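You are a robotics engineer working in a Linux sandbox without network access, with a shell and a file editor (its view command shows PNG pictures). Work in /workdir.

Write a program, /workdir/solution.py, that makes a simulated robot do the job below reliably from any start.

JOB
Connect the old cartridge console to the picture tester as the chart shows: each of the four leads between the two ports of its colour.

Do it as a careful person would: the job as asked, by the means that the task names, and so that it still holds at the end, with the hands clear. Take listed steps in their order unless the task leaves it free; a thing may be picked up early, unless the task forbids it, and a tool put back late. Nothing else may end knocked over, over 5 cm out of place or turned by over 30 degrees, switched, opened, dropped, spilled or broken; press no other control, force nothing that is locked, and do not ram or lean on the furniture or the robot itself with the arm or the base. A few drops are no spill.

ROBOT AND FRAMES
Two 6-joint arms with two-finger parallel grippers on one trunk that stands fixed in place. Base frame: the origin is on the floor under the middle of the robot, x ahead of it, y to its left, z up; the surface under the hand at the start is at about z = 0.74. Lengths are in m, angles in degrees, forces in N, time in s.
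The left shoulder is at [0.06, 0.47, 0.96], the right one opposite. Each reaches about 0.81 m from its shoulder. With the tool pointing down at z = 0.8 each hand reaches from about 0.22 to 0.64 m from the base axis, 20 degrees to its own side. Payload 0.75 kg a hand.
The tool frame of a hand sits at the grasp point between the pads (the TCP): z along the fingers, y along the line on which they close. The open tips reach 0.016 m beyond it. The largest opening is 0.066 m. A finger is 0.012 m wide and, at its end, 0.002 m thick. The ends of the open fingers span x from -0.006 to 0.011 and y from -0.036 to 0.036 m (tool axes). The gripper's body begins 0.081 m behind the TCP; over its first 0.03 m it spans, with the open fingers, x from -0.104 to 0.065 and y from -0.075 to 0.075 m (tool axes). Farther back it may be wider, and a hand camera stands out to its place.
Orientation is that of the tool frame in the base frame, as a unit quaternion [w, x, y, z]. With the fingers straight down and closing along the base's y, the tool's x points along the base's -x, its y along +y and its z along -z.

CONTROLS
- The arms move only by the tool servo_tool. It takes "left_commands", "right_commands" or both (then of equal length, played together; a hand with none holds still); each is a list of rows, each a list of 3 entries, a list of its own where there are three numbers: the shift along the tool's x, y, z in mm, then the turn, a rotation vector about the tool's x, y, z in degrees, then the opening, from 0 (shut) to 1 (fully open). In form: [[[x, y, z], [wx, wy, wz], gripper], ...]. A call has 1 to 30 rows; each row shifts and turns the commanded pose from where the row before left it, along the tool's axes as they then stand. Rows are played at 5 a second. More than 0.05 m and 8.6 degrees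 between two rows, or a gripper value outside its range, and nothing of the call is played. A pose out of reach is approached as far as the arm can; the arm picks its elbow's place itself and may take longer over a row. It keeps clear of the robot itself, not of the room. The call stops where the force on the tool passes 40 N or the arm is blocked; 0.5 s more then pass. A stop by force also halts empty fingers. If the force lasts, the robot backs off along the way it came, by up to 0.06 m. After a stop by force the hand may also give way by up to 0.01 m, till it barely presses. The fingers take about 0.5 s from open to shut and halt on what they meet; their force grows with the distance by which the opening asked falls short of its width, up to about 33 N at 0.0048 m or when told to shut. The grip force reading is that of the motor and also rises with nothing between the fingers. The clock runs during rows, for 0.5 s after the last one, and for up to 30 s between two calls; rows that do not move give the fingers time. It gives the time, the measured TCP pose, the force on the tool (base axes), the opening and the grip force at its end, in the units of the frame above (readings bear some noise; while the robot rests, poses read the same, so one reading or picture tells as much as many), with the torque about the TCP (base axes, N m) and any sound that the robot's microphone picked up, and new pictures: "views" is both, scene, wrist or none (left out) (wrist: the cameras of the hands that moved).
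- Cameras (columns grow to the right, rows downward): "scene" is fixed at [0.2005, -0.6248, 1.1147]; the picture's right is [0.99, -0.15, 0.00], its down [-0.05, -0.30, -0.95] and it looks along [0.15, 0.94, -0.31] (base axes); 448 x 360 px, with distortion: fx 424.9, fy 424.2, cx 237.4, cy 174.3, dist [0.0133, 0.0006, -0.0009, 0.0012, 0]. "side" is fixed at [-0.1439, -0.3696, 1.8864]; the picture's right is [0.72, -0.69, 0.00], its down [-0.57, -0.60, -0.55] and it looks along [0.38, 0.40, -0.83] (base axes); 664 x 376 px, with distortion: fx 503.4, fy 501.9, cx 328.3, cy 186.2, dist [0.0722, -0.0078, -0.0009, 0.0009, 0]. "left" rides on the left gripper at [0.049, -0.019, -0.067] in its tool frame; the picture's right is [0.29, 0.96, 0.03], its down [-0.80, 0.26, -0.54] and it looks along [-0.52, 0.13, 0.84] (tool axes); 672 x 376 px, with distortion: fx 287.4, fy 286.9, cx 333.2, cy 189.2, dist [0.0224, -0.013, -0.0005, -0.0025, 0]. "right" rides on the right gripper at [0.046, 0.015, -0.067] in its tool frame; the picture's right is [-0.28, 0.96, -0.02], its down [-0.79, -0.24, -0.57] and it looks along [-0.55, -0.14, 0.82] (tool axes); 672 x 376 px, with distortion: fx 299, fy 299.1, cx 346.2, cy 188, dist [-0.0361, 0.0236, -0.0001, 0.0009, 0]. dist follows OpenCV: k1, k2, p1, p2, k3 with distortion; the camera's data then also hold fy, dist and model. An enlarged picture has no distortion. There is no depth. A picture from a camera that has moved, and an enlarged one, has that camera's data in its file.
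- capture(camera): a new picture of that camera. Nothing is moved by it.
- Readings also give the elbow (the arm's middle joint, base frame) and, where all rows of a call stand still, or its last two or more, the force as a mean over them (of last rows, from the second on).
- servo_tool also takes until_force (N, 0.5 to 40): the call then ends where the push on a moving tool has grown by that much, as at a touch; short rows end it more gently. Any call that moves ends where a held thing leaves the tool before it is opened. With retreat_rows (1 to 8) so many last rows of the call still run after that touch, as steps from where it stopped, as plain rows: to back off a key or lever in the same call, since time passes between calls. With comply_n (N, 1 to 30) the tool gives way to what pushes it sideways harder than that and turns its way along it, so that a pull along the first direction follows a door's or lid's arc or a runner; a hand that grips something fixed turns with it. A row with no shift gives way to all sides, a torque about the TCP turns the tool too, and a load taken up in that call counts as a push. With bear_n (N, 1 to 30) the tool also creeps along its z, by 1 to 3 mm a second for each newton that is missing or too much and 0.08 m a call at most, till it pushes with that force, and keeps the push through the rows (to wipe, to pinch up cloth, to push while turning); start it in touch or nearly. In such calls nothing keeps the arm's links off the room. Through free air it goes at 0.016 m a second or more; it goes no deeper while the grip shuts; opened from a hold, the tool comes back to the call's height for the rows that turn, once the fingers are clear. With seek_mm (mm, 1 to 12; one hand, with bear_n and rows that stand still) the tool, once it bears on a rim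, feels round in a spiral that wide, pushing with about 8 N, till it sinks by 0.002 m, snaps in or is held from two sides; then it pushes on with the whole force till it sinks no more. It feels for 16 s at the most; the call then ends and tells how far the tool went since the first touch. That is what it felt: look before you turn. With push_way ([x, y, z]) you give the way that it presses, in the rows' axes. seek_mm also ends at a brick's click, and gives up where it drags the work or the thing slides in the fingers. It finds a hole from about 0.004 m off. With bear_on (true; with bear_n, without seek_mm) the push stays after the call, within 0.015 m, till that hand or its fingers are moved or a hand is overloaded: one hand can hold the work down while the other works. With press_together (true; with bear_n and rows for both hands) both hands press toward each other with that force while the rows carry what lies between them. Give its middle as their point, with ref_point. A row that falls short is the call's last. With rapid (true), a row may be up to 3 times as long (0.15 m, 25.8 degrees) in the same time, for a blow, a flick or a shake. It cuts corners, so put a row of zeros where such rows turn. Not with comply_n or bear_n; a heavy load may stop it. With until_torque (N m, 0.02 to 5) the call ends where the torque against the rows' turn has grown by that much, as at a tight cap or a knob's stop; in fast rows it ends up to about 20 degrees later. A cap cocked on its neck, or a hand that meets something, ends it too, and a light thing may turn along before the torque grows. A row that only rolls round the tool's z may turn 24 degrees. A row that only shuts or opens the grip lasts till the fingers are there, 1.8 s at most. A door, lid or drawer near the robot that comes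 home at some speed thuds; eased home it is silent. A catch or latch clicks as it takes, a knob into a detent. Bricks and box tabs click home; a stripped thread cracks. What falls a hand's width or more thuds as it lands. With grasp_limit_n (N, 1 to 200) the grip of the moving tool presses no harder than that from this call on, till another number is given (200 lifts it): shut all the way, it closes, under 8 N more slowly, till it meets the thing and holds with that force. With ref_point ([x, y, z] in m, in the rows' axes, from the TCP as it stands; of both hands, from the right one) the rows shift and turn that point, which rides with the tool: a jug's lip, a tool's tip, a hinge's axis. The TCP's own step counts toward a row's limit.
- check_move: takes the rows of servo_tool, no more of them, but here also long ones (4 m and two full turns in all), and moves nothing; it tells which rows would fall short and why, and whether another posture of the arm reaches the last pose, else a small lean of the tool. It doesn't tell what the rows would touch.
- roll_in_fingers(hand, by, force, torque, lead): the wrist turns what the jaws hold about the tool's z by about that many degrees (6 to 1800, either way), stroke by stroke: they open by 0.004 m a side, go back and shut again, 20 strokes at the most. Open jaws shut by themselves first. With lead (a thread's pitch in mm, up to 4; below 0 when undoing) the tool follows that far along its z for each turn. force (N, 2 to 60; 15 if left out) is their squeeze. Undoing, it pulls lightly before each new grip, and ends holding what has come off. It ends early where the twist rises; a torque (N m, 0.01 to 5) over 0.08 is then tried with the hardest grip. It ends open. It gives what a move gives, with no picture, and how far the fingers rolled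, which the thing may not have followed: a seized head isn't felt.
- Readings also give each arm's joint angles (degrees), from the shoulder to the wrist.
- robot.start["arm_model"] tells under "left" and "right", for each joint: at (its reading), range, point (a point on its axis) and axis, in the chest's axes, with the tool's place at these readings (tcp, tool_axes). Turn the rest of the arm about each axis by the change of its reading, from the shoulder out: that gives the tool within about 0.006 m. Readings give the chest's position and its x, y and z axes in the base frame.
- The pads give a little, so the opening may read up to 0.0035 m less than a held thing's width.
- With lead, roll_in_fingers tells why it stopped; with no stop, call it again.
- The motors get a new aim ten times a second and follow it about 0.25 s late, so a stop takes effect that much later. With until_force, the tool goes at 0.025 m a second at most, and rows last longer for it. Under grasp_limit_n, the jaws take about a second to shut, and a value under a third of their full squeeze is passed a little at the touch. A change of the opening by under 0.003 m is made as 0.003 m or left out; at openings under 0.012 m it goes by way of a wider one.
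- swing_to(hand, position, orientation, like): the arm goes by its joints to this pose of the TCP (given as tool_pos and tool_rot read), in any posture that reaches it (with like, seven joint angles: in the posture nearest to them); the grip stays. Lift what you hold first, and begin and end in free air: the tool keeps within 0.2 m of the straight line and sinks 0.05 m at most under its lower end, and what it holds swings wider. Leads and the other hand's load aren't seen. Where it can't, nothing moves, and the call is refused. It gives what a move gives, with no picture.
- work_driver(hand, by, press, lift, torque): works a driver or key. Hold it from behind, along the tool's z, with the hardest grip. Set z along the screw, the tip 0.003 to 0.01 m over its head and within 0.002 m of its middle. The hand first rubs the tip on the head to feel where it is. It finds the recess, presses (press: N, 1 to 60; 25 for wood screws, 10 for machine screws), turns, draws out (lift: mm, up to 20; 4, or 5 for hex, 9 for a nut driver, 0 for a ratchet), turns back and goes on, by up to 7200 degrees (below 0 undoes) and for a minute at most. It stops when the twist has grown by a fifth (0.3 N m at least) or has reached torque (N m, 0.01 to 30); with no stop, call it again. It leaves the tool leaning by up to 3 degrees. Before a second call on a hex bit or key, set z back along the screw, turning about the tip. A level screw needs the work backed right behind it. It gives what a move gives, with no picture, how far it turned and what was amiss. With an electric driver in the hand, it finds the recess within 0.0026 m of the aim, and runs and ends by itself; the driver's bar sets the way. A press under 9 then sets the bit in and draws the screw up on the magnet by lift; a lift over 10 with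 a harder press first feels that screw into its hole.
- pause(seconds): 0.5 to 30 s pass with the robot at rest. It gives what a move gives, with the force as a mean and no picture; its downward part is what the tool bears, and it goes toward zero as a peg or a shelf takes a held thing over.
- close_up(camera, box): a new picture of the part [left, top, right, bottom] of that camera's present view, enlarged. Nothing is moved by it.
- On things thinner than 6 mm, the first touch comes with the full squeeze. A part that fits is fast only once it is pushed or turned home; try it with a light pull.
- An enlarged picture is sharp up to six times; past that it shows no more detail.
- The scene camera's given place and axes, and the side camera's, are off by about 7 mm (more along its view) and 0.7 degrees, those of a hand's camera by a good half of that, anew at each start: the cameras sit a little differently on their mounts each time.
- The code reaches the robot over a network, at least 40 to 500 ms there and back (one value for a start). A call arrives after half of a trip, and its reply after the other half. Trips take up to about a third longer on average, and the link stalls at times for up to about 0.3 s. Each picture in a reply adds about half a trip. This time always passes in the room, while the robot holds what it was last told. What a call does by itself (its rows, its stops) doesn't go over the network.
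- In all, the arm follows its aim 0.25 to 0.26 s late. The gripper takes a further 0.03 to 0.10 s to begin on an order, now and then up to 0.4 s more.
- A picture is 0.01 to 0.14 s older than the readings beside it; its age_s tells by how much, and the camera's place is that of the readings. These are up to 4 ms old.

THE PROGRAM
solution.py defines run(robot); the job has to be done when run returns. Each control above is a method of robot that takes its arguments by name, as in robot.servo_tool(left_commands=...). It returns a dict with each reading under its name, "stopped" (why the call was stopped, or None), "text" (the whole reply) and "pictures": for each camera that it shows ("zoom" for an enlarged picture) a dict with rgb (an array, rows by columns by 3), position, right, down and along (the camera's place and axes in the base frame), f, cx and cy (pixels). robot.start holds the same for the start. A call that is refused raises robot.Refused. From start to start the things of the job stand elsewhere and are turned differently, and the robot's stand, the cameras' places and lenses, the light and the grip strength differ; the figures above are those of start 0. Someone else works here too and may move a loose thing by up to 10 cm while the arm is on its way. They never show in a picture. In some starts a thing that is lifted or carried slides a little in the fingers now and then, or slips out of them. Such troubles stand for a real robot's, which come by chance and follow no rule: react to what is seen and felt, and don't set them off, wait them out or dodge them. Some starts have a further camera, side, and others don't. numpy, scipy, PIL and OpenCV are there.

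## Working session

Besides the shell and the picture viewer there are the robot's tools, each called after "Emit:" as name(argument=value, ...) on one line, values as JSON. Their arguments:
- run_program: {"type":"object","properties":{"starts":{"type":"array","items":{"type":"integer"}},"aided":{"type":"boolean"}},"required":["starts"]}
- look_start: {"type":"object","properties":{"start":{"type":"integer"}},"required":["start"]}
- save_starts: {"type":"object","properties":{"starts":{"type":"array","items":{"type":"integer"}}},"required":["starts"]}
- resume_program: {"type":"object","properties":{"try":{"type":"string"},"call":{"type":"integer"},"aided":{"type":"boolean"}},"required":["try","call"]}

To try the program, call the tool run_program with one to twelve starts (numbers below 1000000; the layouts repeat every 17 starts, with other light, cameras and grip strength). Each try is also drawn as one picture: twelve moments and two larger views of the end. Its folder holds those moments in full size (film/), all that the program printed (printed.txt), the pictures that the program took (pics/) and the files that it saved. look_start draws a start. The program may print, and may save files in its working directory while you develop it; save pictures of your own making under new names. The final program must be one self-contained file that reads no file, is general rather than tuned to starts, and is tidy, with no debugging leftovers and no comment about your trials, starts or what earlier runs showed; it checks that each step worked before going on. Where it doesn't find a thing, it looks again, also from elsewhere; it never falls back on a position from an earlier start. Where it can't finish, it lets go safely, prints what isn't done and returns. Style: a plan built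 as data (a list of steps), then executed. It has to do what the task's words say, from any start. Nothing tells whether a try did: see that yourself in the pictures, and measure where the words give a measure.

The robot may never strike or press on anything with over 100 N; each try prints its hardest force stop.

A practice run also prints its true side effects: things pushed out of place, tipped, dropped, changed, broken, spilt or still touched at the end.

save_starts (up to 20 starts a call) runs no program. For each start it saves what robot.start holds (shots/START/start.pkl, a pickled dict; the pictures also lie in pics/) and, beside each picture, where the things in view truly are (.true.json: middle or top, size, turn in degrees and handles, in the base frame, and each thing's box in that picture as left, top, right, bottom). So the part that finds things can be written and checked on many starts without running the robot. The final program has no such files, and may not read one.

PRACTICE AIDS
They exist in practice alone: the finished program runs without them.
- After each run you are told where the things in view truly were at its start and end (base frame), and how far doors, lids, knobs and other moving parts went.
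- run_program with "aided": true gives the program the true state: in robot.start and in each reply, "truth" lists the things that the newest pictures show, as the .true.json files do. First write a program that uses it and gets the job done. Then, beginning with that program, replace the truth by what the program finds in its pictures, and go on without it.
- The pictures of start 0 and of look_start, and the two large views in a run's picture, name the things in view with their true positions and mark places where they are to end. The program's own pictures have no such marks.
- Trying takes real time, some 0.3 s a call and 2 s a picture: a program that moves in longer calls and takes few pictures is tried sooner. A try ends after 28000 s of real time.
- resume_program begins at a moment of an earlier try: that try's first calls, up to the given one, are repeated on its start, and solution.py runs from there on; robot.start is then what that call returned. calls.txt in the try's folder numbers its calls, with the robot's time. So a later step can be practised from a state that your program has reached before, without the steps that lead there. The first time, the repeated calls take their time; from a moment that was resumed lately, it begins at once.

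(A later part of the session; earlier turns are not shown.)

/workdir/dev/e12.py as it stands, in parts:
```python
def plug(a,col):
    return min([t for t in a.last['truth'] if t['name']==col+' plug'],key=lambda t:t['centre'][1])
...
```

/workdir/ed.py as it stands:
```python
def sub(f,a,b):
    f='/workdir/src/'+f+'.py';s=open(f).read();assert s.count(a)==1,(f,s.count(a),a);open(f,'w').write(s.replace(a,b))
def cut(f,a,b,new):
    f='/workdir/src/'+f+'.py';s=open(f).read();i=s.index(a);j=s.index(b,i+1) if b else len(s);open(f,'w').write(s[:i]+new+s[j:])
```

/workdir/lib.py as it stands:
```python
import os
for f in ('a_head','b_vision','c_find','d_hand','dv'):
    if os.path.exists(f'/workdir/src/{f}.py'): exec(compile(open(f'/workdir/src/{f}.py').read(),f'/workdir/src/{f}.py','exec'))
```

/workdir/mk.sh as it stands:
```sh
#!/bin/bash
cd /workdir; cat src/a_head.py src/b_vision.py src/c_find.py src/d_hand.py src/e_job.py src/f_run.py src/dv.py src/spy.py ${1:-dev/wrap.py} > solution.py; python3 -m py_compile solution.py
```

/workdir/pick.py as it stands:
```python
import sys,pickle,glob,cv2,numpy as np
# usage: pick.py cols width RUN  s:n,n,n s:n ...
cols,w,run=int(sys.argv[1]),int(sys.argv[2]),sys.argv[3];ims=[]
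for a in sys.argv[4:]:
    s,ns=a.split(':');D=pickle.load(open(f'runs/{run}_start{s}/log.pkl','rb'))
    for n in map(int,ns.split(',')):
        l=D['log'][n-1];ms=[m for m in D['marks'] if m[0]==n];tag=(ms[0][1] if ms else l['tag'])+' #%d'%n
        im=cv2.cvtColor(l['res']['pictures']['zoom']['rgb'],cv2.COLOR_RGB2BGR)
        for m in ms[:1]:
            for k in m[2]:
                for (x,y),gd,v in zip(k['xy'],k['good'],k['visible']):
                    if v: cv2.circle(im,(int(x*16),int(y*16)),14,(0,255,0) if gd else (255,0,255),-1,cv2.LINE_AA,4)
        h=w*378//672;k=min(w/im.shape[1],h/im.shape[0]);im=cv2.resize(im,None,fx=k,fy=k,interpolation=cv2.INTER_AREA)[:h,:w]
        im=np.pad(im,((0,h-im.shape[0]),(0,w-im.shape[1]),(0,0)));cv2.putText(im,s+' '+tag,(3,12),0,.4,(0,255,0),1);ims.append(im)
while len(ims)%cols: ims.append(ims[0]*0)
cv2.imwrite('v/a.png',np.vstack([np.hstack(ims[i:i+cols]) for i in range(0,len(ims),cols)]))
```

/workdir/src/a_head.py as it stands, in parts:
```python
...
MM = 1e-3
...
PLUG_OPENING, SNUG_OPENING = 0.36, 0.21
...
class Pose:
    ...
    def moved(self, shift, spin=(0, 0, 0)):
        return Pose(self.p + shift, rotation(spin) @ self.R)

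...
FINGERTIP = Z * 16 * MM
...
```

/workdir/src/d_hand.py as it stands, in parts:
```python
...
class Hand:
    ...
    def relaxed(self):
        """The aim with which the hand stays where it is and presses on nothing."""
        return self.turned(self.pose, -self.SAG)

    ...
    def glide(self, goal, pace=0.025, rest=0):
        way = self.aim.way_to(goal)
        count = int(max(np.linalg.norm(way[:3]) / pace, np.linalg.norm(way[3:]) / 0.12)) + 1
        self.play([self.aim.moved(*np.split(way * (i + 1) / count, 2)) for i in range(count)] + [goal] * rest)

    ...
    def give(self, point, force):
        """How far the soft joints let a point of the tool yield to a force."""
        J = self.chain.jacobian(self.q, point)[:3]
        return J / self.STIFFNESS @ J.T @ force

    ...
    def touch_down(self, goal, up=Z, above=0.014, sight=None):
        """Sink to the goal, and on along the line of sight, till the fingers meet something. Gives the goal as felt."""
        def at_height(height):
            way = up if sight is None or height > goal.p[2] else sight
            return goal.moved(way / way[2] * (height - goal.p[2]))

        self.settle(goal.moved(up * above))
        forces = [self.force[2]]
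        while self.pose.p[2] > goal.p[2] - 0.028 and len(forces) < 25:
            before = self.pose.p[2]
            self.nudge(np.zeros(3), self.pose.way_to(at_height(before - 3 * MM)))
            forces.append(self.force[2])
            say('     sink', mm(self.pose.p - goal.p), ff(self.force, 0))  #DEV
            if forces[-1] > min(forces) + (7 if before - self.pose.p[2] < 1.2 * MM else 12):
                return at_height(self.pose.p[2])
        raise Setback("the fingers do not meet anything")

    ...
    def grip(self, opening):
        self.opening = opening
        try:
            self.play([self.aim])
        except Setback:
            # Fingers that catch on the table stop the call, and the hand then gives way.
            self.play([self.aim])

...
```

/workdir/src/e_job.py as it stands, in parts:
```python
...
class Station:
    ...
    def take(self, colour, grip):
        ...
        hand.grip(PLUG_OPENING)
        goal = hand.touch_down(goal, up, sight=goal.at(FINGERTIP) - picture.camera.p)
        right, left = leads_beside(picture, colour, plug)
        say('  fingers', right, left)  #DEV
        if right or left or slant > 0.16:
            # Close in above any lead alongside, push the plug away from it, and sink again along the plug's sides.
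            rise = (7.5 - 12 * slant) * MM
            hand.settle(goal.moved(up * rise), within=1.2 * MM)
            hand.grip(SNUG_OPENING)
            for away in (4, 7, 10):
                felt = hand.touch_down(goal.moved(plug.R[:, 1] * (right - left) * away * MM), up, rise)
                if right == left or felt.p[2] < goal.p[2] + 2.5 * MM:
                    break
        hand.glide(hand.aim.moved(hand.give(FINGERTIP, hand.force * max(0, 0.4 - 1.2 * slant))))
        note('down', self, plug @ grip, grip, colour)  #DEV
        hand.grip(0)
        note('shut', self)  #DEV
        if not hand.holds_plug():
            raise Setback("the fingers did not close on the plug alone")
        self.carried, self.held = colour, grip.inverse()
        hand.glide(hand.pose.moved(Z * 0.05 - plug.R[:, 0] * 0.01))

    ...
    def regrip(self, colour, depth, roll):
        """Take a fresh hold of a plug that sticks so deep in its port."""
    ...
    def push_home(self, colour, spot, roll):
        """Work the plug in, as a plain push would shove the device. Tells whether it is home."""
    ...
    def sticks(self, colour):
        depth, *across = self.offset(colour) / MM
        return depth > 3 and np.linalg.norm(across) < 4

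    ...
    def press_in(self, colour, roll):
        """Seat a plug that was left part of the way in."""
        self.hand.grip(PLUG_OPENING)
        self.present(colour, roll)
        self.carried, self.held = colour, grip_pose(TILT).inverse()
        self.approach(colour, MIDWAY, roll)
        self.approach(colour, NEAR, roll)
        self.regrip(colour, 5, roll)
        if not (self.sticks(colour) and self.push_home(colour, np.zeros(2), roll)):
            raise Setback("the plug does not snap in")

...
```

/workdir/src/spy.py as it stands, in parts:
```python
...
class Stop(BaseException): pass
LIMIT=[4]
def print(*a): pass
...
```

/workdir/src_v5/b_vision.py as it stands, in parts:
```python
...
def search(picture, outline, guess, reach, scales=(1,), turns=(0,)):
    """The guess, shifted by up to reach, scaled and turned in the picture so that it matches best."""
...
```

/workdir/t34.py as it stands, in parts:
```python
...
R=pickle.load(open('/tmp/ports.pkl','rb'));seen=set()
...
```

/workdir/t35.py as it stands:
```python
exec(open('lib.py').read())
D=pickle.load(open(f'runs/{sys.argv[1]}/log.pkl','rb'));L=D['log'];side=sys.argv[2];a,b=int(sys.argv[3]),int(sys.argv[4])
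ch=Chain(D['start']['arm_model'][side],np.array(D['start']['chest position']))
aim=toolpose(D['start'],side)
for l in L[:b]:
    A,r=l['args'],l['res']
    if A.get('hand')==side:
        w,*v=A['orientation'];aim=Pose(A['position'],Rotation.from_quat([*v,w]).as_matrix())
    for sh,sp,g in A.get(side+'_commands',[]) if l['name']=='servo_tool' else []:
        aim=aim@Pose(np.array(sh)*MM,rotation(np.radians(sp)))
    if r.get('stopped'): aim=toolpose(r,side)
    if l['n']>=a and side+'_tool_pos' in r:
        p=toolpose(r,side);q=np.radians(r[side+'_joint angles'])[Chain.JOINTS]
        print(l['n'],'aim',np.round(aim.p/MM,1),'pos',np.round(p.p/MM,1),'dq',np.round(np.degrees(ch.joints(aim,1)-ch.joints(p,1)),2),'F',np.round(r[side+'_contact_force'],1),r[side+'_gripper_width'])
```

```bash
cd /workdir && python3 pick.py 3 560 056 25:131,148,198,232,268,279; grep -A26 "#279 lying" runs/056_start25/out.txt | cut -c1-100; python3 t35.py 056_start25 right 286 302 | cut -c1-170
```

```text
  #279 lying yellow [359 -116 735] -100 [(63, 0.98), (42, 0.7)]
     sink [-1.9 -0.6 9.6] [-0 -0 2]
     sink [-0.3 1.4 7.1] [-2 -3 2]
     sink [0.2 1.8 7.0] [-2 -0 10]
  fingers 1 0
     sink [-0.9 1.5 6.7] [-5 -4 8]
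     sink [-0.8 1.6 6.6] [-4 -3 12]
     sink [-2.2 2.2 6.7] [-13 -6 24]
     sink [-1.4 2.5 6.7] [-17 -9 29]
   #302 EVENT servo_tool None stopped in row 1 (right hand): the force on the tool passed its limit 
  #302 SETBACK stopped in row 1 (right hand): the force on the tool passed its limit at 45 N (the re
END cpu 105
286 aim [360.2 -94.9 767.4] pos [358.4 -98.9 752.5] dq [ 0.1  -1.94  0.29  0.05  0.14 -0.16] F [ 3.   4.4 -1.2] 0.0234
287 aim [362.2 -91.8 774.2] pos [358.6 -98.1 757.1] dq [ 0.15 -1.93 -0.22 -0.14  0.27  0.56] F [ 2.7  2.4 -2.2] 0.0234
288 aim [365.3 -89.4 777. ] pos [359.5 -97.7 758.6] dq [ 0.13 -1.91 -0.52 -0.38 -0.02  0.45] F [ 0.2 -0.5 -1.8] 0.0234
289 aim [365.3 -89.4 777. ] pos [360.  -97.8 759. ] dq [ 0.14 -1.91 -0.42 -0.24 -0.15  0.29] F [-0.7 -0.2 -1.9] 0.0135
290 aim [369.  -92.9 766.9] pos [361.9 -96.2 759.3] dq [-0.43 -0.55 -0.67 -0.09 -0.15 -0.29] F [-3.8 -3.   2.1] 0.0138
291 aim [368.9 -95.5 765.5] pos [362.4 -96.6 759.5] dq [-0.57 -0.35 -0.74  0.15  0.35 -0.25] F [-1.  -1.2  1.2] 0.0135
292 aim [369.7 -96.9 764.1] pos [362.8 -96.7 759.2] dq [-0.68 -0.25 -0.67  0.07  0.35 -0.24] F [-2.8 -2.2  2.6] 0.0138
293 aim [371.3 -97.6 761.2] pos [363.1 -96.7 759. ] dq [-0.84  0.03 -0.55 -0.04 -0.23 -0.33] F [-5.  -4.5  8.1] 0.0138
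294 aim [ 370.1 -100.9  756.6] pos [363.2 -96.6 758.9] dq [-0.95  0.35 -0.12 -0.14 -0.42 -0.08] F [-4.4 -3.  12.2] 0.0138
295 aim [ 375.  -101.6  757.6] pos [363.3 -96.6 759. ] dq [-1.32  0.5  -0.63 -0.54 -0.27  0.23] F [-6.3 -3.6 13.9] 0.0141
296 aim [ 378.  -103.4  756.7] pos [363.7 -96.6 759. ] dq [-1.68  0.64 -0.67 -0.6  -0.42  0.49] F [-10.5  -6.6  17.4] 0.0147
297 aim [ 380.7 -104.9  755.8] pos [364.3 -96.3 759.1] dq [-2.02  0.64 -0.4  -0.65 -0.94  0.1 ] F [-11.2  -7.2  18.3] 0.0147
298 aim [ 379.7 -110.8  751.9] pos [364.5 -96.3 759.1] dq [-2.37  0.83  0.13 -0.54 -0.71 -0.25] F [-9.5  0.  22. ] 0.015
299 aim [ 381.1 -113.1  751.1] pos [364.4 -96.3 759.1] dq [-2.6   0.94  0.09 -0.75 -0.52 -0.02] F [-9.5 -2.5 22.4] 0.0147
300 aim [ 386.6 -111.5  750.8] pos [364.8 -96.5 759. ] dq [-2.92  1.37 -0.7  -0.87 -0.75 -0.02] F [-13.2  -6.4  24.3] 0.0153
301 aim [ 388.3 -113.6  747.8] pos [365.6 -96.2 759. ] dq [-3.14  1.59 -0.4  -1.07 -1.24  0.13] F [-17.4  -9.3  28.8] 0.0156
302 aim [364.2 -95.9 759.1] pos [364.2 -95.9 759.1] dq [0. 0. 0. 0. 0. 0.] F [-2.4 -2.   5.2] 0.0138
```

View /workdir/v/a.png

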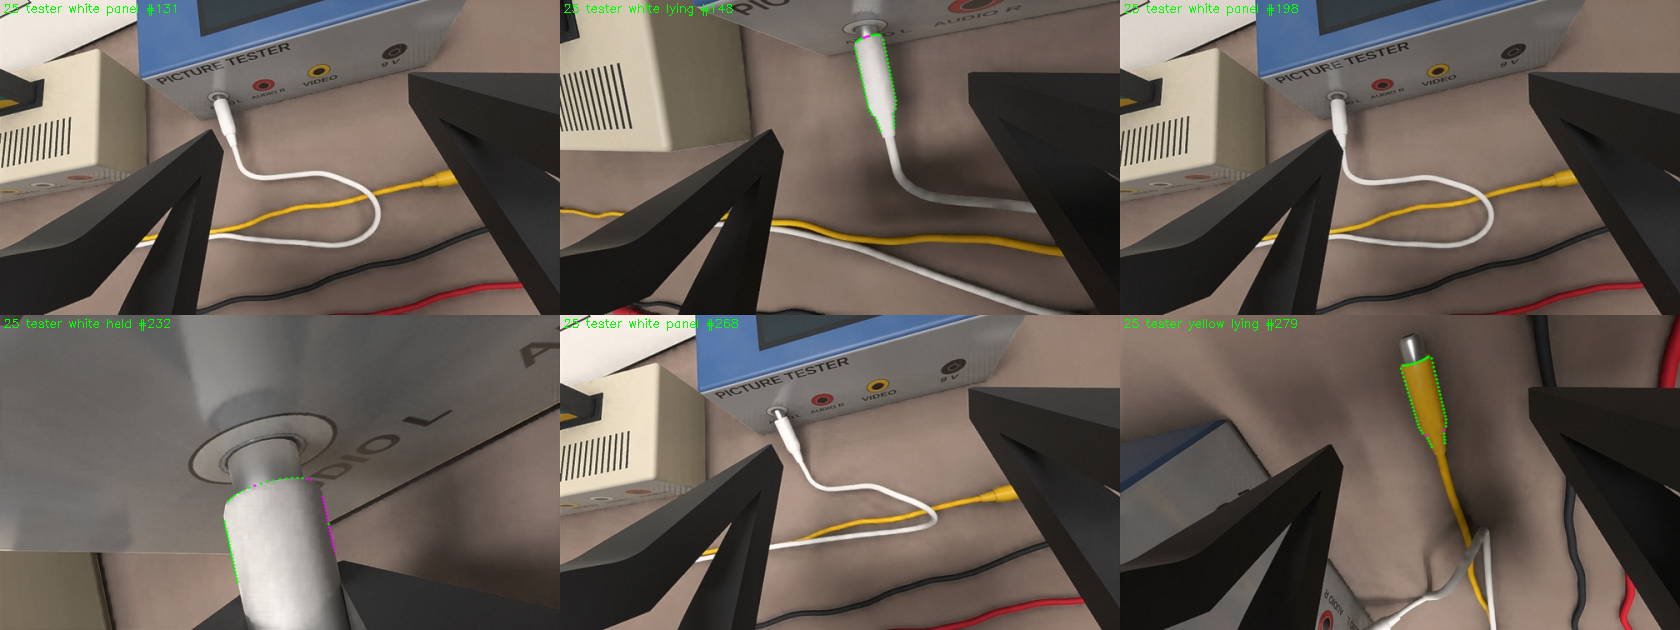

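```bash
cd /workdir && python3 t35.py 056_start25 right 280 286 | cut -c1-170; cat > t36.py <<'E'
import glob,re,sys
for g in sys.argv[1:]:
  for d in sorted(glob.glob(f'runs/{g}*')):
    L=list(open(d+'/out.txt'));z=[];F=[]
    for l in L:
        if l.startswith('=='): tag=d[5:8]+'/'+d.split('start')[1]+l.split()[1][0]+l.split()[2][0];f=None
        if ' lying ' in l: z=[];f=None
        if ' sink ' in l: z.append(float(re.search(r'\[(.*?)\]',l).group(1).split()[2]))
        if ' fingers ' in l and len(l.split())==3: f=''.join(l.split()[1:]);z1=z;z=[]
        if ' down ' in l: tz=re.search(r'toolz(\[.*?\])',l).group(1)
        if ' shut ' in l and z: print(tag,f,tz,'first',z1[-1],'second',z,l.split()[-1])
E
python3 t36.py 050 051 055 056
```

```text
280 aim [363.8 -91.6 785. ] pos [359.2 -95.9 771.2] dq [-0.07 -1.56 -0.14 -0.23 -0.08  0.18] F [ 0.6  2.6 -1.6] 0.0234
281 aim [362.  -96.6 763.7] pos [358.7 -97.5 761.3] dq [-0.24 -0.15 -0.27 -0.06 -0.13  0.31] F [-0.5  0.1  1.3] 0.0234
282 aim [362.5 -96.4 761.6] pos [359.5 -97.6 758.8] dq [-0.22 -0.25 -0.15  0.02 -0.25  0.43] F [-0.1  0.6  0.7] 0.0234
283 aim [362.5 -96.2 758.6] pos [359.2 -98.2 754.9] dq [-0.16 -0.33 -0.19 -0.12 -0.33  0.49] F [-0.3 -0.4  1.7] 0.0234
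284 aim [366.3 -91.6 758.5] pos [360.8 -96.2 752.4] dq [-0.16 -0.37 -0.68 -0.19 -0.28 -0.01] F [-1.9 -3.   1.6] 0.0234
285 aim [363.1 -96.9 752.6] pos [361.3 -95.8 752.3] dq [-0.22 -0.12  0.2  -0.18 -0.33 -0.42] F [-1.8 -0.5 10. ] 0.0237
286 aim [360.2 -94.9 767.4] pos [358.4 -98.9 752.5] dq [ 0.1  -1.94  0.29  0.05  0.14 -0.16] F [ 3.   4.4 -1.2] 0.0234
050/11tw 01 [-15 -0] first -0.4 second [8.1, 5.6, 1.1, -0.3, -0.2] 0.0097
050/14ty 11 [-15 -0] first 6.5 second [5.3, 2.2, 0.0, -1.0] 0.0094
050/2cb 10 [35 -0] first -24.5 second [6.3, 5.1, 3.8, 3.6, 3.3] 0.005
050/2tw 10 [35 7] first 4.9 second [2.7, -0.1, -0.6] 0.0096
050/2cy 10 [35 -7] first 7.4 second [8.0, 5.3, 2.2, -0.5, -0.5] 0.0096
050/25cr 10 [35 -0] first 8.1 second [6.7, 5.2, -0.1, -0.4] 0.0096
050/4cy 01 [35 -0] first 1.4 second [4.4, 1.8, -0.3, -0.4] 0.0099
050/4tb 10 [35 -0] first -16.4 second [5.5, 3.1, 0.6, 0.1] 0.0099
051/18cw 11 [35 -0] first -1.8 second [4.7, 2.1, -1.7, -2.3] 0.0099
051/18cy 10 [0 -0] first 1.9 second [8.0, 6.8, 5.8, 0.0, -0.3] 0.0096
051/18cy 01 [35 -0] first 2.9 second [5.0, 1.9, -0.5, -0.7] 0.0102
051/18tw 00 [0 16] first 5.0 second [6.0, 2.5, -0.1, -1.5, -1.3] 0.0102
051/18ty 10 [0 8] first 2.7 second [-0.2, -0.6] 0.0096
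051/18tr 01 [35 7] first 1.0 second [6.6, 3.6, 2.1, -0.7, -0.8] 0.0099
051/19cy 10 [35 -7] first 8.0 second [4.4, 3.9, -0.8, -0.9, -1.0] 0.0095
051/19cy 10 [35 -7] first 6.1 second [4.5, 2.6, -0.8, -0.9] 0.0098
051/19cb 10 [35 -0] first 5.4 second [7.9, 5.8, 2.7, 0.5, -0.1] 0.0095
051/19cw 11 [0 -0] first -0.3 second [8.3, 6.8, 3.6, 0.1, 0.0] 0.0095
051/19cw 00 [35 -11] first 6.0 second [4.8, 4.6, 0.7, -1.1, -1.2] 0.0095
051/22cw 10 [35 -0] first -4.6 second [5.2, 3.6, 0.3, -0.2] 0.0096
051/22cr 00 [15 15] first 5.9 second [2.3, -0.7, -0.8] 0.0102
051/22cr 01 [35 -0] first 2.4 second [6.0, 2.6, 0.1, -0.1] 0.0096
051/22tw 00 [35 11] first 4.2 second [5.7, 2.2, -0.8, -0.9] 0.0102
051/22ty 10 [35 -0] first 1.3 second [3.7, 3.2, 2.3] 0.0096
051/23cy 01 [35 -11] first 5.8 second [0.6, -0.5] 0.0096
051/23tw 00 [0 16] first 6.7 second [5.6, 3.5, 0.6, -1.6, -1.7] 0.01
051/23tw 10 [35 -0] first 3.1 second [8.1, 7.1, -0.3, -0.3, -0.4] 0.0096
051/24cw 00 [35 -11] first 6.8 second [1.3, -0.3, -1.0] 0.0097
051/24ty 10 [-15 8] first 6.4 second [6.9] 0.0
051/24ty 10 [-15 8] first 5.9 second [5.4, 3.7, 0.2, -0.6] 0.0099
051/24tw 01 [-15 -0] first 1.6 second [6.9, 4.2, 1.8, 0.4, 0.3] 0.0093
051/25cr 10 [35 -0] first 7.8 second [5.2, 2.8, 0.2, -0.2] 0.0093
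051/25ty 10 [0 -0] first 5.5 second [1.2, 0.1, 0.0] 0.0093
051/25ty 10 [35 11] first 8.5 second [2.6, 0.6, -1.0, -1.2] 0.0096
051/25tw 11 [-15 -0] first 2.0 second [8.1, 4.7, 1.7, 0.1, 0.1] 0.0093
051/25tw 01 [0 -0] first 3.7 second [6.5, 4.9, 2.3, 0.0, 0.0] 0.0099
051/25tw 00 [35 11] first 7.3 second [2.5, -0.8, -0.9] 0.0093
051/25tw 10 [35 11] first 6.6 second [2.5, -0.5, -1.0, -1.1] 0.0096
051/26cw 00 [0 -24] first 5.4 second [0.7, -1.8, -2.1] 0.0104
051/26ty 10 [35 11] first 4.6 second [3.0, -0.5, -1.3, -1.5] 0.0103
051/26tb 00 [35 -11] first 0.7 second [1.9, -1.0, -1.1] 0.0099
051/26tb 00 [0 -16] first 1.2 second [1.2, -1.2, -1.4] 0.0101
051/26tw 01 [0 -0] first -2.5 second [5.6, 2.1, -0.2, -0.3] 0.0099
051/28cb 11 [0 -0] first -25.4 second [7.8, 5.0, 0.8, 0.1] 0.0066
051/28cw 01 [35 -0] first 0.3 second [7.5, 3.9, -0.1, -0.4] 0.0098
051/28tw 11 [-30 -0] first -0.5 second [8.0, 4.6, 1.9, -0.2, -0.2] 0.0095
051/28tw 10 [35 -0] first 2.8 second [4.8, 0.9, -0.5, -0.6] 0.0098
055/18tw 00 [0 16] first 4.5 second [2.6, -0.1, -1.1] 0.0102
055/19cy 10 [35 -7] first 7.7 second [5.6, 4.7, 5.1, 4.7, 4.0] 0.008
055/19cy 10 [35 -7] first 7.7 second [7.1, 6.7, 5.0, 4.1] 0.008
055/19cb 10 [35 -0] first 5.4 second [7.3, 5.4, 2.3, 0.4, 0.3] 0.0095
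055/25tw 01 [0 -0] first 2.6 second [7.3, 5.2, 1.5, -0.1, -0.2] 0.0093
055/25ty 10 [0 8] first 6.9 second [1.2, -0.6, -0.7] 0.0093
055/25ty 00 [35 11] first 8.0 second [2.7, 2.9, 0.2, -0.9] 0.0096
055/26tb 00 [35 -11] first 0.3 second [2.0, -1.1, -1.2] 0.0103
055/26tr 11 [0 -30] first 5.8 second [-2.3, -2.7] 0.0103
055/28tw 01 [0 -0] first 0.5 second [2.7, -0.2, -0.2] 0.0098
055/28tw 10 [35 -0] first 4.6 second [8.7, 5.7, 3.0, -0.3, -3.0, -3.1, -3.2] 0.0098
056/18tw 00 [0 16] first 4.5 second [5.4, 2.8, 0.1, -1.1, -1.1] 0.0102
056/19cy 10 [35 -7] first 8.3 second [2.9, 3.8, 3.0, 2.3, -1.2, -1.4] 0.0095
056/19cb 10 [35 -0] first 5.0 second [3.6, 4.6, 2.9, 1.0, 0.8, -0.1] 0.0095
056/25tw 01 [0 -0] first 2.9 second [8.1, 4.2, 1.4, -0.1, -0.2] 0.0093
056/25tw 10 [30 14] first -18.0 second [0.3, -1.4, -1.4, -1.4] 0.0054
056/26tb 00 [35 -11] first 0.7 second [2.3, -1.1, -1.2] 0.0103
056/26tr 11 [0 -30] first 5.4 second [-1.3, -2.5] 0.0099
056/28tw 01 [0 -0] first 0.5 second [9.2, 7.1, 3.7, -0.1, -0.2] 0.0095
056/28tw 10 [35 -0] first 1.6 second [10.2, 6.5, 3.5, 1.3, 0.0, -0.1] 0.0098
```

```bash
cd /workdir && cat > /tmp/e.py <<'E'
from ed import *
cut('e_job','''            hand.grip(SNUG_OPENING)
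''','''        hand.glide(hand.aim.moved(hand.give(FINGERTIP''','''            aside = goal.moved(plug.R[:, 1] * (right - left) * 4 * MM)
            for opening in (SNUG_OPENING, SNUG_OPENING + 0.05, SNUG_OPENING + 0.1):
                hand.grip(opening)
                if hand.touch_down(aside, up, rise).p[2] < goal.p[2] + 2.8 * MM:
                    break
                hand.glide(hand.relaxed())
''')
sub('d_hand','forces[-1] > min(forces) + (7','forces[-1] > min(*forces, 5) + (7')
sub('e_job','''        self.regrip(colour, 5, roll)
        if not (self.sticks(colour) and self.push_home(colour, np.zeros(2), roll)):
''','''        self.plugged.remove(colour)
        self.regrip(colour, 5, roll)
        if not self.push_home(colour, np.zeros(2), roll):
''')
sub('spy','LIMIT=[4]','LIMIT=[9]')
E
PYTHONPATH=/workdir python3 /tmp/e.py && ./mk.sh; cat t34.py | head -30; nproc
```

```text
exec(open('lib.py').read())
R=pickle.load(open('/tmp/ports.pkl','rb'));seen=set()
for s,n,pic,a,res in cases('051*','find_panel'):
    if res and a[3]==.04 and n<25:
        r=[r for r in R if r['s']=='051:'+s and r['dev']==a[0] and r['old'][2]>.7]
        t=true_face(truth(int(s)%17),a[0])
        print(s,a[0],'true-explore',((t.p-res.p)*1000).round(),'close-explore',r and ((r[0]['old'][0]-res.p)*1000).round())
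for hole in (4.2,4.35,4.5,4.68):
    HOLE=hole*MM;c=[]
    for r in R:
        if r['col']=='white' and r['first'] and r['old'][2]>.65:
            P=Picture(r['shot'],r['mount']);P.hide(Pose(*r['H']).at(plug_hull(.04)));p=Pose(*r['old'][:2]);c.append(refine(P,panel_outline(r['dev'],r['seated']),p,p,np.full(6,.01)).count)
    print(hole,np.mean(c))
2
```

Emit:
run_program(starts=[36,40,42,77,45,46,64,48,49,50])

```text
start 36: the program ran to its end; ended at 1347 s after 828 calls; force stops 0; side effects: none; picture: runs/057_start36/film.png
truly, at the start (base frame, m): red lead middle [0.332, -0.021, 0.741]; red plug middle [0.387, 0.256, 0.744], turned -11.0 degrees; red plug middle [0.277, -0.299, 0.744], turned -11.0 degrees; black lead middle [0.357, -0.147, 0.742]; black plug middle [0.358, 0.135, 0.745], turned -7.0 degrees; black plug middle [0.352, -0.428, 0.744], turned -1.0 degrees; yellow lead middle [0.354, -0.148, 0.741]; yellow plug middle [0.41, 0.13, 0.744], turned -11.0 degrees; yellow plug middle [0.3, -0.425, 0.744], turned -11.0 degrees; white lead middle [0.388, -0.083, 0.743]; white plug middle [0.438, 0.196, 0.744], turned -12.0 degrees; white plug middle [0.324, -0.357, 0.744], turned 170.0 degrees; old cartridge console middle [0.523, 0.002, 0.784], turned -108.0 degrees; picture tester middle [0.498, -0.245, 0.78], turned -111.0 degrees; wiring chart middle [0.713, -0.116, 0.868], turned -95.0 degrees; light switch rocker middle [0.755, -0.567, 1.192], turned to 7.0 degrees (shut -7.0, open 7.0)
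truly, at the end (base frame, m): red lead middle [0.348, -0.05, 0.75]; red plug middle [0.438, -0.032, 0.774], turned -114.0 degrees; red plug middle [0.447, -0.193, 0.774], turned 69.0 degrees; black lead middle [0.371, -0.11, 0.754]; black plug middle [0.485, 0.093, 0.774], turned -108.0 degrees; black plug middle [0.411, -0.287, 0.774], turned 71.0 degrees; yellow lead middle [0.362, -0.136, 0.751]; yellow plug middle [0.464, 0.04, 0.773], turned -105.0 degrees; yellow plug middle [0.431, -0.235, 0.774], turned 66.0 degrees; white lead middle [0.388, -0.062, 0.758]; white plug middle [0.451, 0.004, 0.774], turned -110.0 degrees; white plug middle [0.461, -0.157, 0.774], turned -110.0 degrees; picture tester middle [0.498, -0.245, 0.78], turned -111.0 degrees
truly, parts that move: light switch rocker turns from -7 (shut) to 7 (open) degrees: 7 at the start, 7 to 7 on the way, 7 at the end

start 40: the program ran to its end; ended at 1066 s after 971 calls; force stops 1, the hardest at 40 N; side effects: none; picture: runs/057_start40/film.png
truly, at the start (base frame, m): red lead middle [0.294, 0.101, 0.749]; red plug middle [0.267, 0.383, 0.752], turned 5.0 degrees; red plug middle [0.32, -0.181, 0.752], turned 5.0 degrees; black lead middle [0.333, 0.031, 0.749]; black plug middle [0.316, 0.314, 0.752], turned 3.0 degrees; black plug middle [0.351, -0.252, 0.752], turned 3.0 degrees; yellow lead middle [0.381, 0.124, 0.749]; yellow plug middle [0.356, 0.406, 0.752], turned 5.0 degrees; yellow plug middle [0.406, -0.158, 0.752], turned 5.0 degrees; white lead middle [0.415, 0.121, 0.749]; white plug middle [0.389, 0.403, 0.752], turned 5.0 degrees; white plug middle [0.44, -0.162, 0.752], turned 5.0 degrees; picture tester middle [0.536, -0.012, 0.787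], turned -84.0 degrees; old cartridge console middle [0.492, 0.295, 0.791], turned -85.0 degrees; wiring chart middle [0.72, 0.134, 0.883], turned -86.0 degrees
truly, at the end (base frame, m): red lead middle [0.323, 0.101, 0.759]; red plug middle [0.432, 0.227, 0.781], turned -89.0 degrees; red plug middle [0.468, 0.004, 0.782], turned 80.0 degrees; black lead middle [0.38, 0.123, 0.76]; black plug middle [0.424, 0.361, 0.78], turned -73.0 degrees; black plug middle [0.484, -0.095, 0.782], turned 66.0 degrees; yellow lead middle [0.366, 0.126, 0.756]; yellow plug middle [0.427, 0.304, 0.781], turned 92.0 degrees; yellow plug middle [0.475, -0.04, 0.781], turned 103.0 degrees; white lead middle [0.379, 0.142, 0.759]; white plug middle [0.429, 0.265, 0.781], turned -84.0 degrees; white plug middle [0.462, 0.042, 0.78], turned -80.0 degrees; old cartridge console middle [0.494, 0.296, 0.791], turned -86.0 degrees

start 42: the program ran to its end; ended at 1074 s after 790 calls; force stops 0; side effects: none; picture: runs/057_start42/film.png
truly, at the start (base frame, m): red lead middle [0.294, 0.077, 0.737]; red plug middle [0.31, 0.359, 0.74], turned -3.0 degrees; red plug middle [0.277, -0.206, 0.74], turned -3.0 degrees; black lead middle [0.321, 0.141, 0.737]; black plug middle [0.321, 0.425, 0.74], turned 0.0 degrees; black plug middle [0.321, -0.142, 0.74], turned 0.0 degrees; yellow lead middle [0.396, 0.175, 0.737]; yellow plug middle [0.431, 0.456, 0.74], turned -7.0 degrees; yellow plug middle [0.36, -0.105, 0.74], turned -7.0 degrees; white lead middle [0.404, 0.079, 0.738]; white plug middle [0.398, 0.361, 0.74], turned 1.0 degrees; white plug middle [0.408, -0.204, 0.74], turned 1.0 degrees; old cartridge console middle [0.518, 0.225, 0.778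], turned -101.0 degrees; picture tester middle [0.514, -0.037, 0.774], turned -99.0 degrees
truly, at the end (base frame, m): red lead middle [0.329, 0.08, 0.747]; red plug middle [0.441, 0.181, 0.768], turned -103.0 degrees; red plug middle [0.456, -0.005, 0.768], turned 94.0 degrees; black lead middle [0.361, 0.122, 0.746]; black plug middle [0.471, 0.308, 0.768], turned 52.0 degrees; black plug middle [0.446, -0.101, 0.768], turned 83.0 degrees; yellow lead middle [0.373, 0.092, 0.749]; yellow plug middle [0.458, 0.253, 0.768], turned -100.0 degrees; yellow plug middle [0.451, -0.047, 0.768], turned -97.0 degrees; white lead middle [0.381, 0.071, 0.749]; white plug middle [0.449, 0.217, 0.768], turned -95.0 degrees; white plug middle [0.46, 0.032, 0.767], turned -102.0 degrees; old cartridge console middle [0.519, 0.228, 0.778], turned -103.0 degrees
truly, parts that move: light switch rocker turns from -7 (shut) to 7 (open) degrees: 7 at the start, 7 to 7 on the way, 7 at the end

start 77: the program ran to its end; ended at 1296 s after 984 calls; force stops 0; side effects: none; picture: runs/057_start77/film.png
truly, at the start (base frame, m): red lead middle [0.222, -0.048, 0.733]; red plug middle [0.254, 0.234, 0.736], turned -6.0 degrees; red plug middle [0.19, -0.33, 0.736], turned -6.0 degrees; black lead middle [0.275, -0.036, 0.733]; black plug middle [0.302, 0.247, 0.736], turned -5.0 degrees; black plug middle [0.248, -0.319, 0.736], turned -6.0 degrees; yellow lead middle [0.307, -0.032, 0.733]; yellow plug middle [0.334, 0.251, 0.736], turned -5.0 degrees; yellow plug middle [0.282, -0.315, 0.736], turned -5.0 degrees; white lead middle [0.368, -0.094, 0.733]; white plug middle [0.386, 0.189, 0.736], turned -4.0 degrees; white plug middle [0.351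, -0.377, 0.736], turned -4.0 degrees; old cartridge console middle [0.467, 0.111, 0.777], turned -95.0 degrees; picture tester middle [0.434, -0.165, 0.773], turned -95.0 degrees; wiring chart middle [0.643, -0.063, 0.867], turned -95.0 degrees
truly, at the end (base frame, m): red lead middle [0.25, -0.048, 0.745]; red plug middle [0.393, 0.051, 0.766], turned -95.0 degrees; red plug middle [0.184, -0.303, 0.736], turned 166.0 degrees; black lead middle [0.302, -0.022, 0.743]; black plug middle [0.405, 0.188, 0.766], turned -92.0 degrees; black plug middle [0.383, -0.23, 0.766], turned 82.0 degrees; yellow lead middle [0.307, -0.017, 0.742]; yellow plug middle [0.4, 0.13, 0.766], turned -95.0 degrees; yellow plug middle [0.39, -0.174, 0.766], turned -94.0 degrees; white lead middle [0.317, -0.056, 0.746]; white plug middle [0.395, 0.09, 0.765], turned 80.0 degrees; white plug middle [0.4, -0.089, 0.766], turned -95.0 degrees; picture tester middle [0.46, -0.168, 0.773], turned -97.0 degrees

start 45: the program ran to its end; ended at 1001 s after 691 calls; force stops 0; side effects: none; picture: runs/057_start45/film.png
truly, at the start (base frame, m): red lead middle [0.311, 0.029, 0.742]; red plug middle [0.307, 0.312, 0.745], turned 1.0 degrees; red plug middle [0.316, -0.255, 0.745], turned 0.0 degrees; black lead middle [0.339, 0.117, 0.743]; black plug middle [0.367, 0.4, 0.745], turned -5.0 degrees; black plug middle [0.278, -0.155, 0.746], turned -38.0 degrees; yellow lead middle [0.396, 0.025, 0.745]; yellow plug middle [0.39, 0.299, 0.745], turned 21.0 degrees; yellow plug middle [0.368, -0.254, 0.745], turned 176.0 degrees; white lead middle [0.426, 0.146, 0.742]; white plug middle [0.466, 0.426, 0.745], turned -8.0 degrees; white plug middle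 [0.369, -0.131, 0.745], turned -17.0 degrees; old cartridge console middle [0.518, 0.175, 0.786], turned -95.0 degrees; picture tester middle [0.507, -0.096, 0.781], turned -67.0 degrees; wiring chart middle [0.713, 0.091, 0.881], turned -96.0 degrees
truly, at the end (base frame, m): red lead middle [0.328, 0.01, 0.751]; red plug middle [0.442, 0.121, 0.775], turned -97.0 degrees; red plug middle [0.433, -0.093, 0.776], turned 111.0 degrees; black lead middle [0.394, 0.03, 0.764]; black plug middle [0.461, 0.256, 0.775], turned -87.0 degrees; black plug middle [0.472, -0.186, 0.776], turned 109.0 degrees; yellow lead middle [0.386, 0.001, 0.751]; yellow plug middle [0.452, 0.198, 0.774], turned -101.0 degrees; yellow plug middle [0.449, -0.135, 0.775], turned -68.0 degrees; white lead middle [0.362, 0.096, 0.753]; white plug middle [0.447, 0.16, 0.775], turned -84.0 degrees; white plug middle [0.417, -0.058, 0.774], turned 116.0 degrees; old cartridge console middle [0.517, 0.178, 0.786], turned -98.0 degrees

start 46: the program ran to its end; ended at 1025 s after 843 calls; force stops 0; side effects: none; picture: runs/057_start46/film.png
truly, at the start (base frame, m): red lead middle [0.266, 0.068, 0.748]; red plug middle [0.247, 0.351, 0.751], turned 4.0 degrees; red plug middle [0.285, -0.214, 0.751], turned 4.0 degrees; black lead middle [0.299, 0.102, 0.748]; black plug middle [0.284, 0.385, 0.751], turned 3.0 degrees; black plug middle [0.315, -0.182, 0.751], turned 3.0 degrees; yellow lead middle [0.382, -0.013, 0.748]; yellow plug middle [0.343, 0.267, 0.751], turned 8.0 degrees; yellow plug middle [0.422, -0.293, 0.751], turned 8.0 degrees; white lead middle [0.428, 0.07, 0.748]; white plug middle [0.415, 0.353, 0.751], turned 0.0 degrees; white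 plug middle [0.442, -0.213, 0.751], turned 3.0 degrees; old cartridge console middle [0.485, 0.204, 0.79], turned -81.0 degrees; picture tester middle [0.506, -0.038, 0.786], turned -86.0 degrees; wiring chart middle [0.691, 0.082, 0.889], turned -87.0 degrees
truly, at the end (base frame, m): red lead middle [0.311, 0.055, 0.758]; red plug middle [0.424, 0.141, 0.779], turned -76.0 degrees; red plug middle [0.438, -0.012, 0.78], turned 95.0 degrees; black lead middle [0.324, 0.078, 0.757]; black plug middle [0.415, 0.274, 0.78], turned -83.0 degrees; black plug middle [0.445, -0.111, 0.779], turned 97.0 degrees; yellow lead middle [0.364, 0.008, 0.757]; yellow plug middle [0.419, 0.217, 0.779], turned -83.0 degrees; yellow plug middle [0.441, -0.056, 0.78], turned 91.0 degrees; white lead middle [0.354, 0.123, 0.764]; white plug middle [0.421, 0.179, 0.781], turned 87.0 degrees; white plug middle [0.435, 0.026, 0.78], turned 100.0 degrees; old cartridge console middle [0.485, 0.21, 0.79], turned -86.0 degrees
truly, parts that move: light switch rocker turns from -7 (shut) to 7 (open) degrees: 7 at the start, 7 to 7 on the way, 7 at the end

start 64: the program ran to its end; ended at 1026 s after 744 calls; force stops 0; side effects: none; picture: runs/057_start64/film.png
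truly, at the start (base frame, m): red lead middle [0.247, -0.042, 0.749]; red plug middle [0.26, 0.241, 0.752], turned -3.0 degrees; red plug middle [0.233, -0.325, 0.752], turned -3.0 degrees; black lead middle [0.306, 0.063, 0.751]; black plug middle [0.326, 0.342, 0.752], turned -5.0 degrees; black plug middle [0.266, -0.214, 0.752], turned -5.0 degrees; yellow lead middle [0.303, -0.045, 0.749]; yellow plug middle [0.395, 0.21, 0.753], turned -47.0 degrees; yellow plug middle [0.278, -0.325, 0.752], turned -4.0 degrees; white lead middle [0.36, 0.03, 0.749]; white plug middle [0.385, 0.312, 0.752], turned -5.0 degrees; white plug middle [0.336, -0.253, 0.752], turned -5.0 degrees; picture tester middle [0.442, -0.15, 0.789], turned -99.0 degrees; old cartridge console middle [0.468, 0.116, 0.793], turned -113.0 degrees; wiring chart middle [0.661, -0.004, 0.881], turned -94.0 degrees
truly, at the end (base frame, m): red lead middle [0.283, -0.011, 0.764]; red plug middle [0.385, 0.083, 0.782], turned 66.0 degrees; red plug middle [0.379, -0.113, 0.783], turned 61.0 degrees; black lead middle [0.331, 0.027, 0.761]; black plug middle [0.442, 0.208, 0.782], turned 28.0 degrees; black plug middle [0.368, -0.214, 0.782], turned 86.0 degrees; yellow lead middle [0.31, -0.032, 0.76]; yellow plug middle [0.417, 0.155, 0.782], turned -110.0 degrees; yellow plug middle [0.374, -0.157, 0.783], turned 74.0 degrees; white lead middle [0.32, -0.018, 0.765]; white plug middle [0.401, 0.118, 0.782], turned 66.0 degrees; white plug middle [0.384, -0.074, 0.782], turned -98.0 degrees; picture tester middle [0.442, -0.152, 0.789], turned -97.0 degrees

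start 48: the program ran to its end; ended at 863 s after 689 calls; force stops 0; side effects: none; picture: runs/057_start48/film.png
truly, at the start (base frame, m): red lead middle [0.325, 0.001, 0.736]; red plug middle [0.293, 0.279, 0.739], turned 6.0 degrees; red plug middle [0.354, -0.277, 0.739], turned 4.0 degrees; black lead middle [0.32, 0.071, 0.737]; black plug middle [0.347, 0.353, 0.739], turned -4.0 degrees; black plug middle [0.312, -0.212, 0.739], turned -2.0 degrees; yellow lead middle [0.367, 0.068, 0.736]; yellow plug middle [0.383, 0.351, 0.739], turned -4.0 degrees; yellow plug middle [0.36, -0.215, 0.739], turned 0.0 degrees; white lead middle [0.401, 0.067, 0.736]; white plug middle [0.419, 0.349, 0.739], turned -4.0 degrees; white plug middle [0.384, -0.216, 0.739], turned -4.0 degrees; picture tester middle [0.484, -0.06, 0.774], turned -90.0 degrees; wiring chart middle [0.691, -0.019, 0.864], turned -96.0 degrees; old cartridge console middle [0.513, 0.213, 0.779], turned -81.0 degrees
truly, at the end (base frame, m): red lead middle [0.34, 0.009, 0.749]; red plug middle [0.456, 0.146, 0.768], turned -83.0 degrees; red plug middle [0.419, -0.031, 0.769], turned 80.0 degrees; black lead middle [0.336, 0.066, 0.745]; black plug middle [0.444, 0.278, 0.768], turned -74.0 degrees; black plug middle [0.42, -0.129, 0.768], turned 89.0 degrees; yellow lead middle [0.347, 0.04, 0.748]; yellow plug middle [0.448, 0.221, 0.768], turned -84.0 degrees; yellow plug middle [0.419, -0.075, 0.768], turned 163.0 degrees; white lead middle [0.341, 0.056, 0.757]; white plug middle [0.452, 0.183, 0.768], turned -82.0 degrees; white plug middle [0.418, 0.007, 0.767], turned -92.0 degrees; old cartridge console middle [0.515, 0.216, 0.779], turned -85.0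 degrees
truly, parts that move: light switch rocker turns from -7 (shut) to 7 (open) degrees: 7 at the start, 7 to 7 on the way, 7 at the end

start 49: the program ran to its end; ended at 1031 s after 712 calls; force stops 0; side effects: none; picture: runs/057_start49/film.png
truly, at the start (base frame, m): red lead middle [0.273, 0.042, 0.736]; red plug middle [0.273, 0.325, 0.739], turned 0.0 degrees; red plug middle [0.272, -0.241, 0.739], turned 0.0 degrees; black lead middle [0.316, 0.024, 0.736]; black plug middle [0.308, 0.308, 0.739], turned 2.0 degrees; black plug middle [0.325, -0.26, 0.739], turned 2.0 degrees; yellow lead middle [0.355, 0.037, 0.736]; yellow plug middle [0.349, 0.32, 0.739], turned 1.0 degrees; yellow plug middle [0.361, -0.246, 0.739], turned 1.0 degrees; white lead middle [0.422, 0.042, 0.736]; white plug middle [0.391, 0.323, 0.739], turned 6.0 degrees; white plug middle [0.453, -0.24, 0.739], turned 6.0 degrees; picture tester middle [0.497, -0.067, 0.775], turned -86.0 degrees; old cartridge console middle [0.486, 0.211, 0.779], turned -100.0 degrees
truly, at the end (base frame, m): red lead middle [0.301, 0.048, 0.749]; red plug middle [0.406, 0.165, 0.769], turned -112.0 degrees; red plug middle [0.427, -0.043, 0.77], turned -75.0 degrees; black lead middle [0.353, 0.076, 0.75]; black plug middle [0.437, 0.296, 0.768], turned -100.0 degrees; black plug middle [0.437, -0.142, 0.768], turned 94.0 degrees; yellow lead middle [0.349, 0.041, 0.747]; yellow plug middle [0.423, 0.24, 0.768], turned -103.0 degrees; yellow plug middle [0.431, -0.087, 0.769], turned 89.0 degrees; white lead middle [0.371, 0.09, 0.742]; white plug middle [0.415, 0.203, 0.767], turned -75.0 degrees; white plug middle [0.44, -0.163, 0.739], turned -168.0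 degrees; old cartridge console middle [0.486, 0.214, 0.779], turned -103.0 degrees
truly, parts that move: light switch rocker turns from -7 (shut) to 7 (open) degrees: 7 at the start, 7 to 7 on the way, 7 at the end

start 50: the program ran to its end; ended at 839 s after 683 calls; force stops 0; side effects: none; picture: runs/057_start50/film.png
truly, at the start (base frame, m): red lead middle [0.261, 0.017, 0.737]; red plug middle [0.237, 0.299, 0.74], turned 5.0 degrees; red plug middle [0.285, -0.265, 0.74], turned 5.0 degrees; black lead middle [0.305, -0.025, 0.737]; black plug middle [0.286, 0.258, 0.74], turned 4.0 degrees; black plug middle [0.324, -0.308, 0.74], turned 4.0 degrees; yellow lead middle [0.34, 0.015, 0.737]; yellow plug middle [0.317, 0.297, 0.74], turned 5.0 degrees; yellow plug middle [0.363, -0.267, 0.74], turned 5.0 degrees; white lead middle [0.393, 0.036, 0.737]; white plug middle [0.383, 0.319, 0.74], turned 2.0 degrees; white plug middle [0.403, -0.248, 0.74], turned 2.0 degrees; picture tester middle [0.489, -0.143, 0.776], turned -90.0 degrees; old cartridge console middle [0.469, 0.17, 0.78], turned -83.0 degrees; wiring chart middle [0.671, 0.037, 0.872], turned -83.0 degrees
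truly, at the end (base frame, m): red lead middle [0.308, -0.002, 0.749]; red plug middle [0.411, 0.099, 0.77], turned -85.0 degrees; red plug middle [0.422, -0.114, 0.769], turned 92.0 degrees; black lead middle [0.33, -0.005, 0.746]; black plug middle [0.397, 0.234, 0.769], turned -79.0 degrees; black plug middle [0.423, -0.214, 0.77], turned 87.0 degrees; yellow lead middle [0.317, 0.015, 0.749]; yellow plug middle [0.403, 0.177, 0.77], turned -85.0 degrees; yellow plug middle [0.422, -0.158, 0.77], turned -89.0 degrees; white lead middle [0.334, 0.07, 0.748]; white plug middle [0.407, 0.138, 0.769], turned -79.0 degrees; white plug middle [0.422, -0.075, 0.769], turned -86.0 degrees; old cartridge console middle [0.471, 0.172, 0.78], turned -84.0 degrees; picture tester middle [0.488, -0.144, 0.776], turned -90.0 degrees
```

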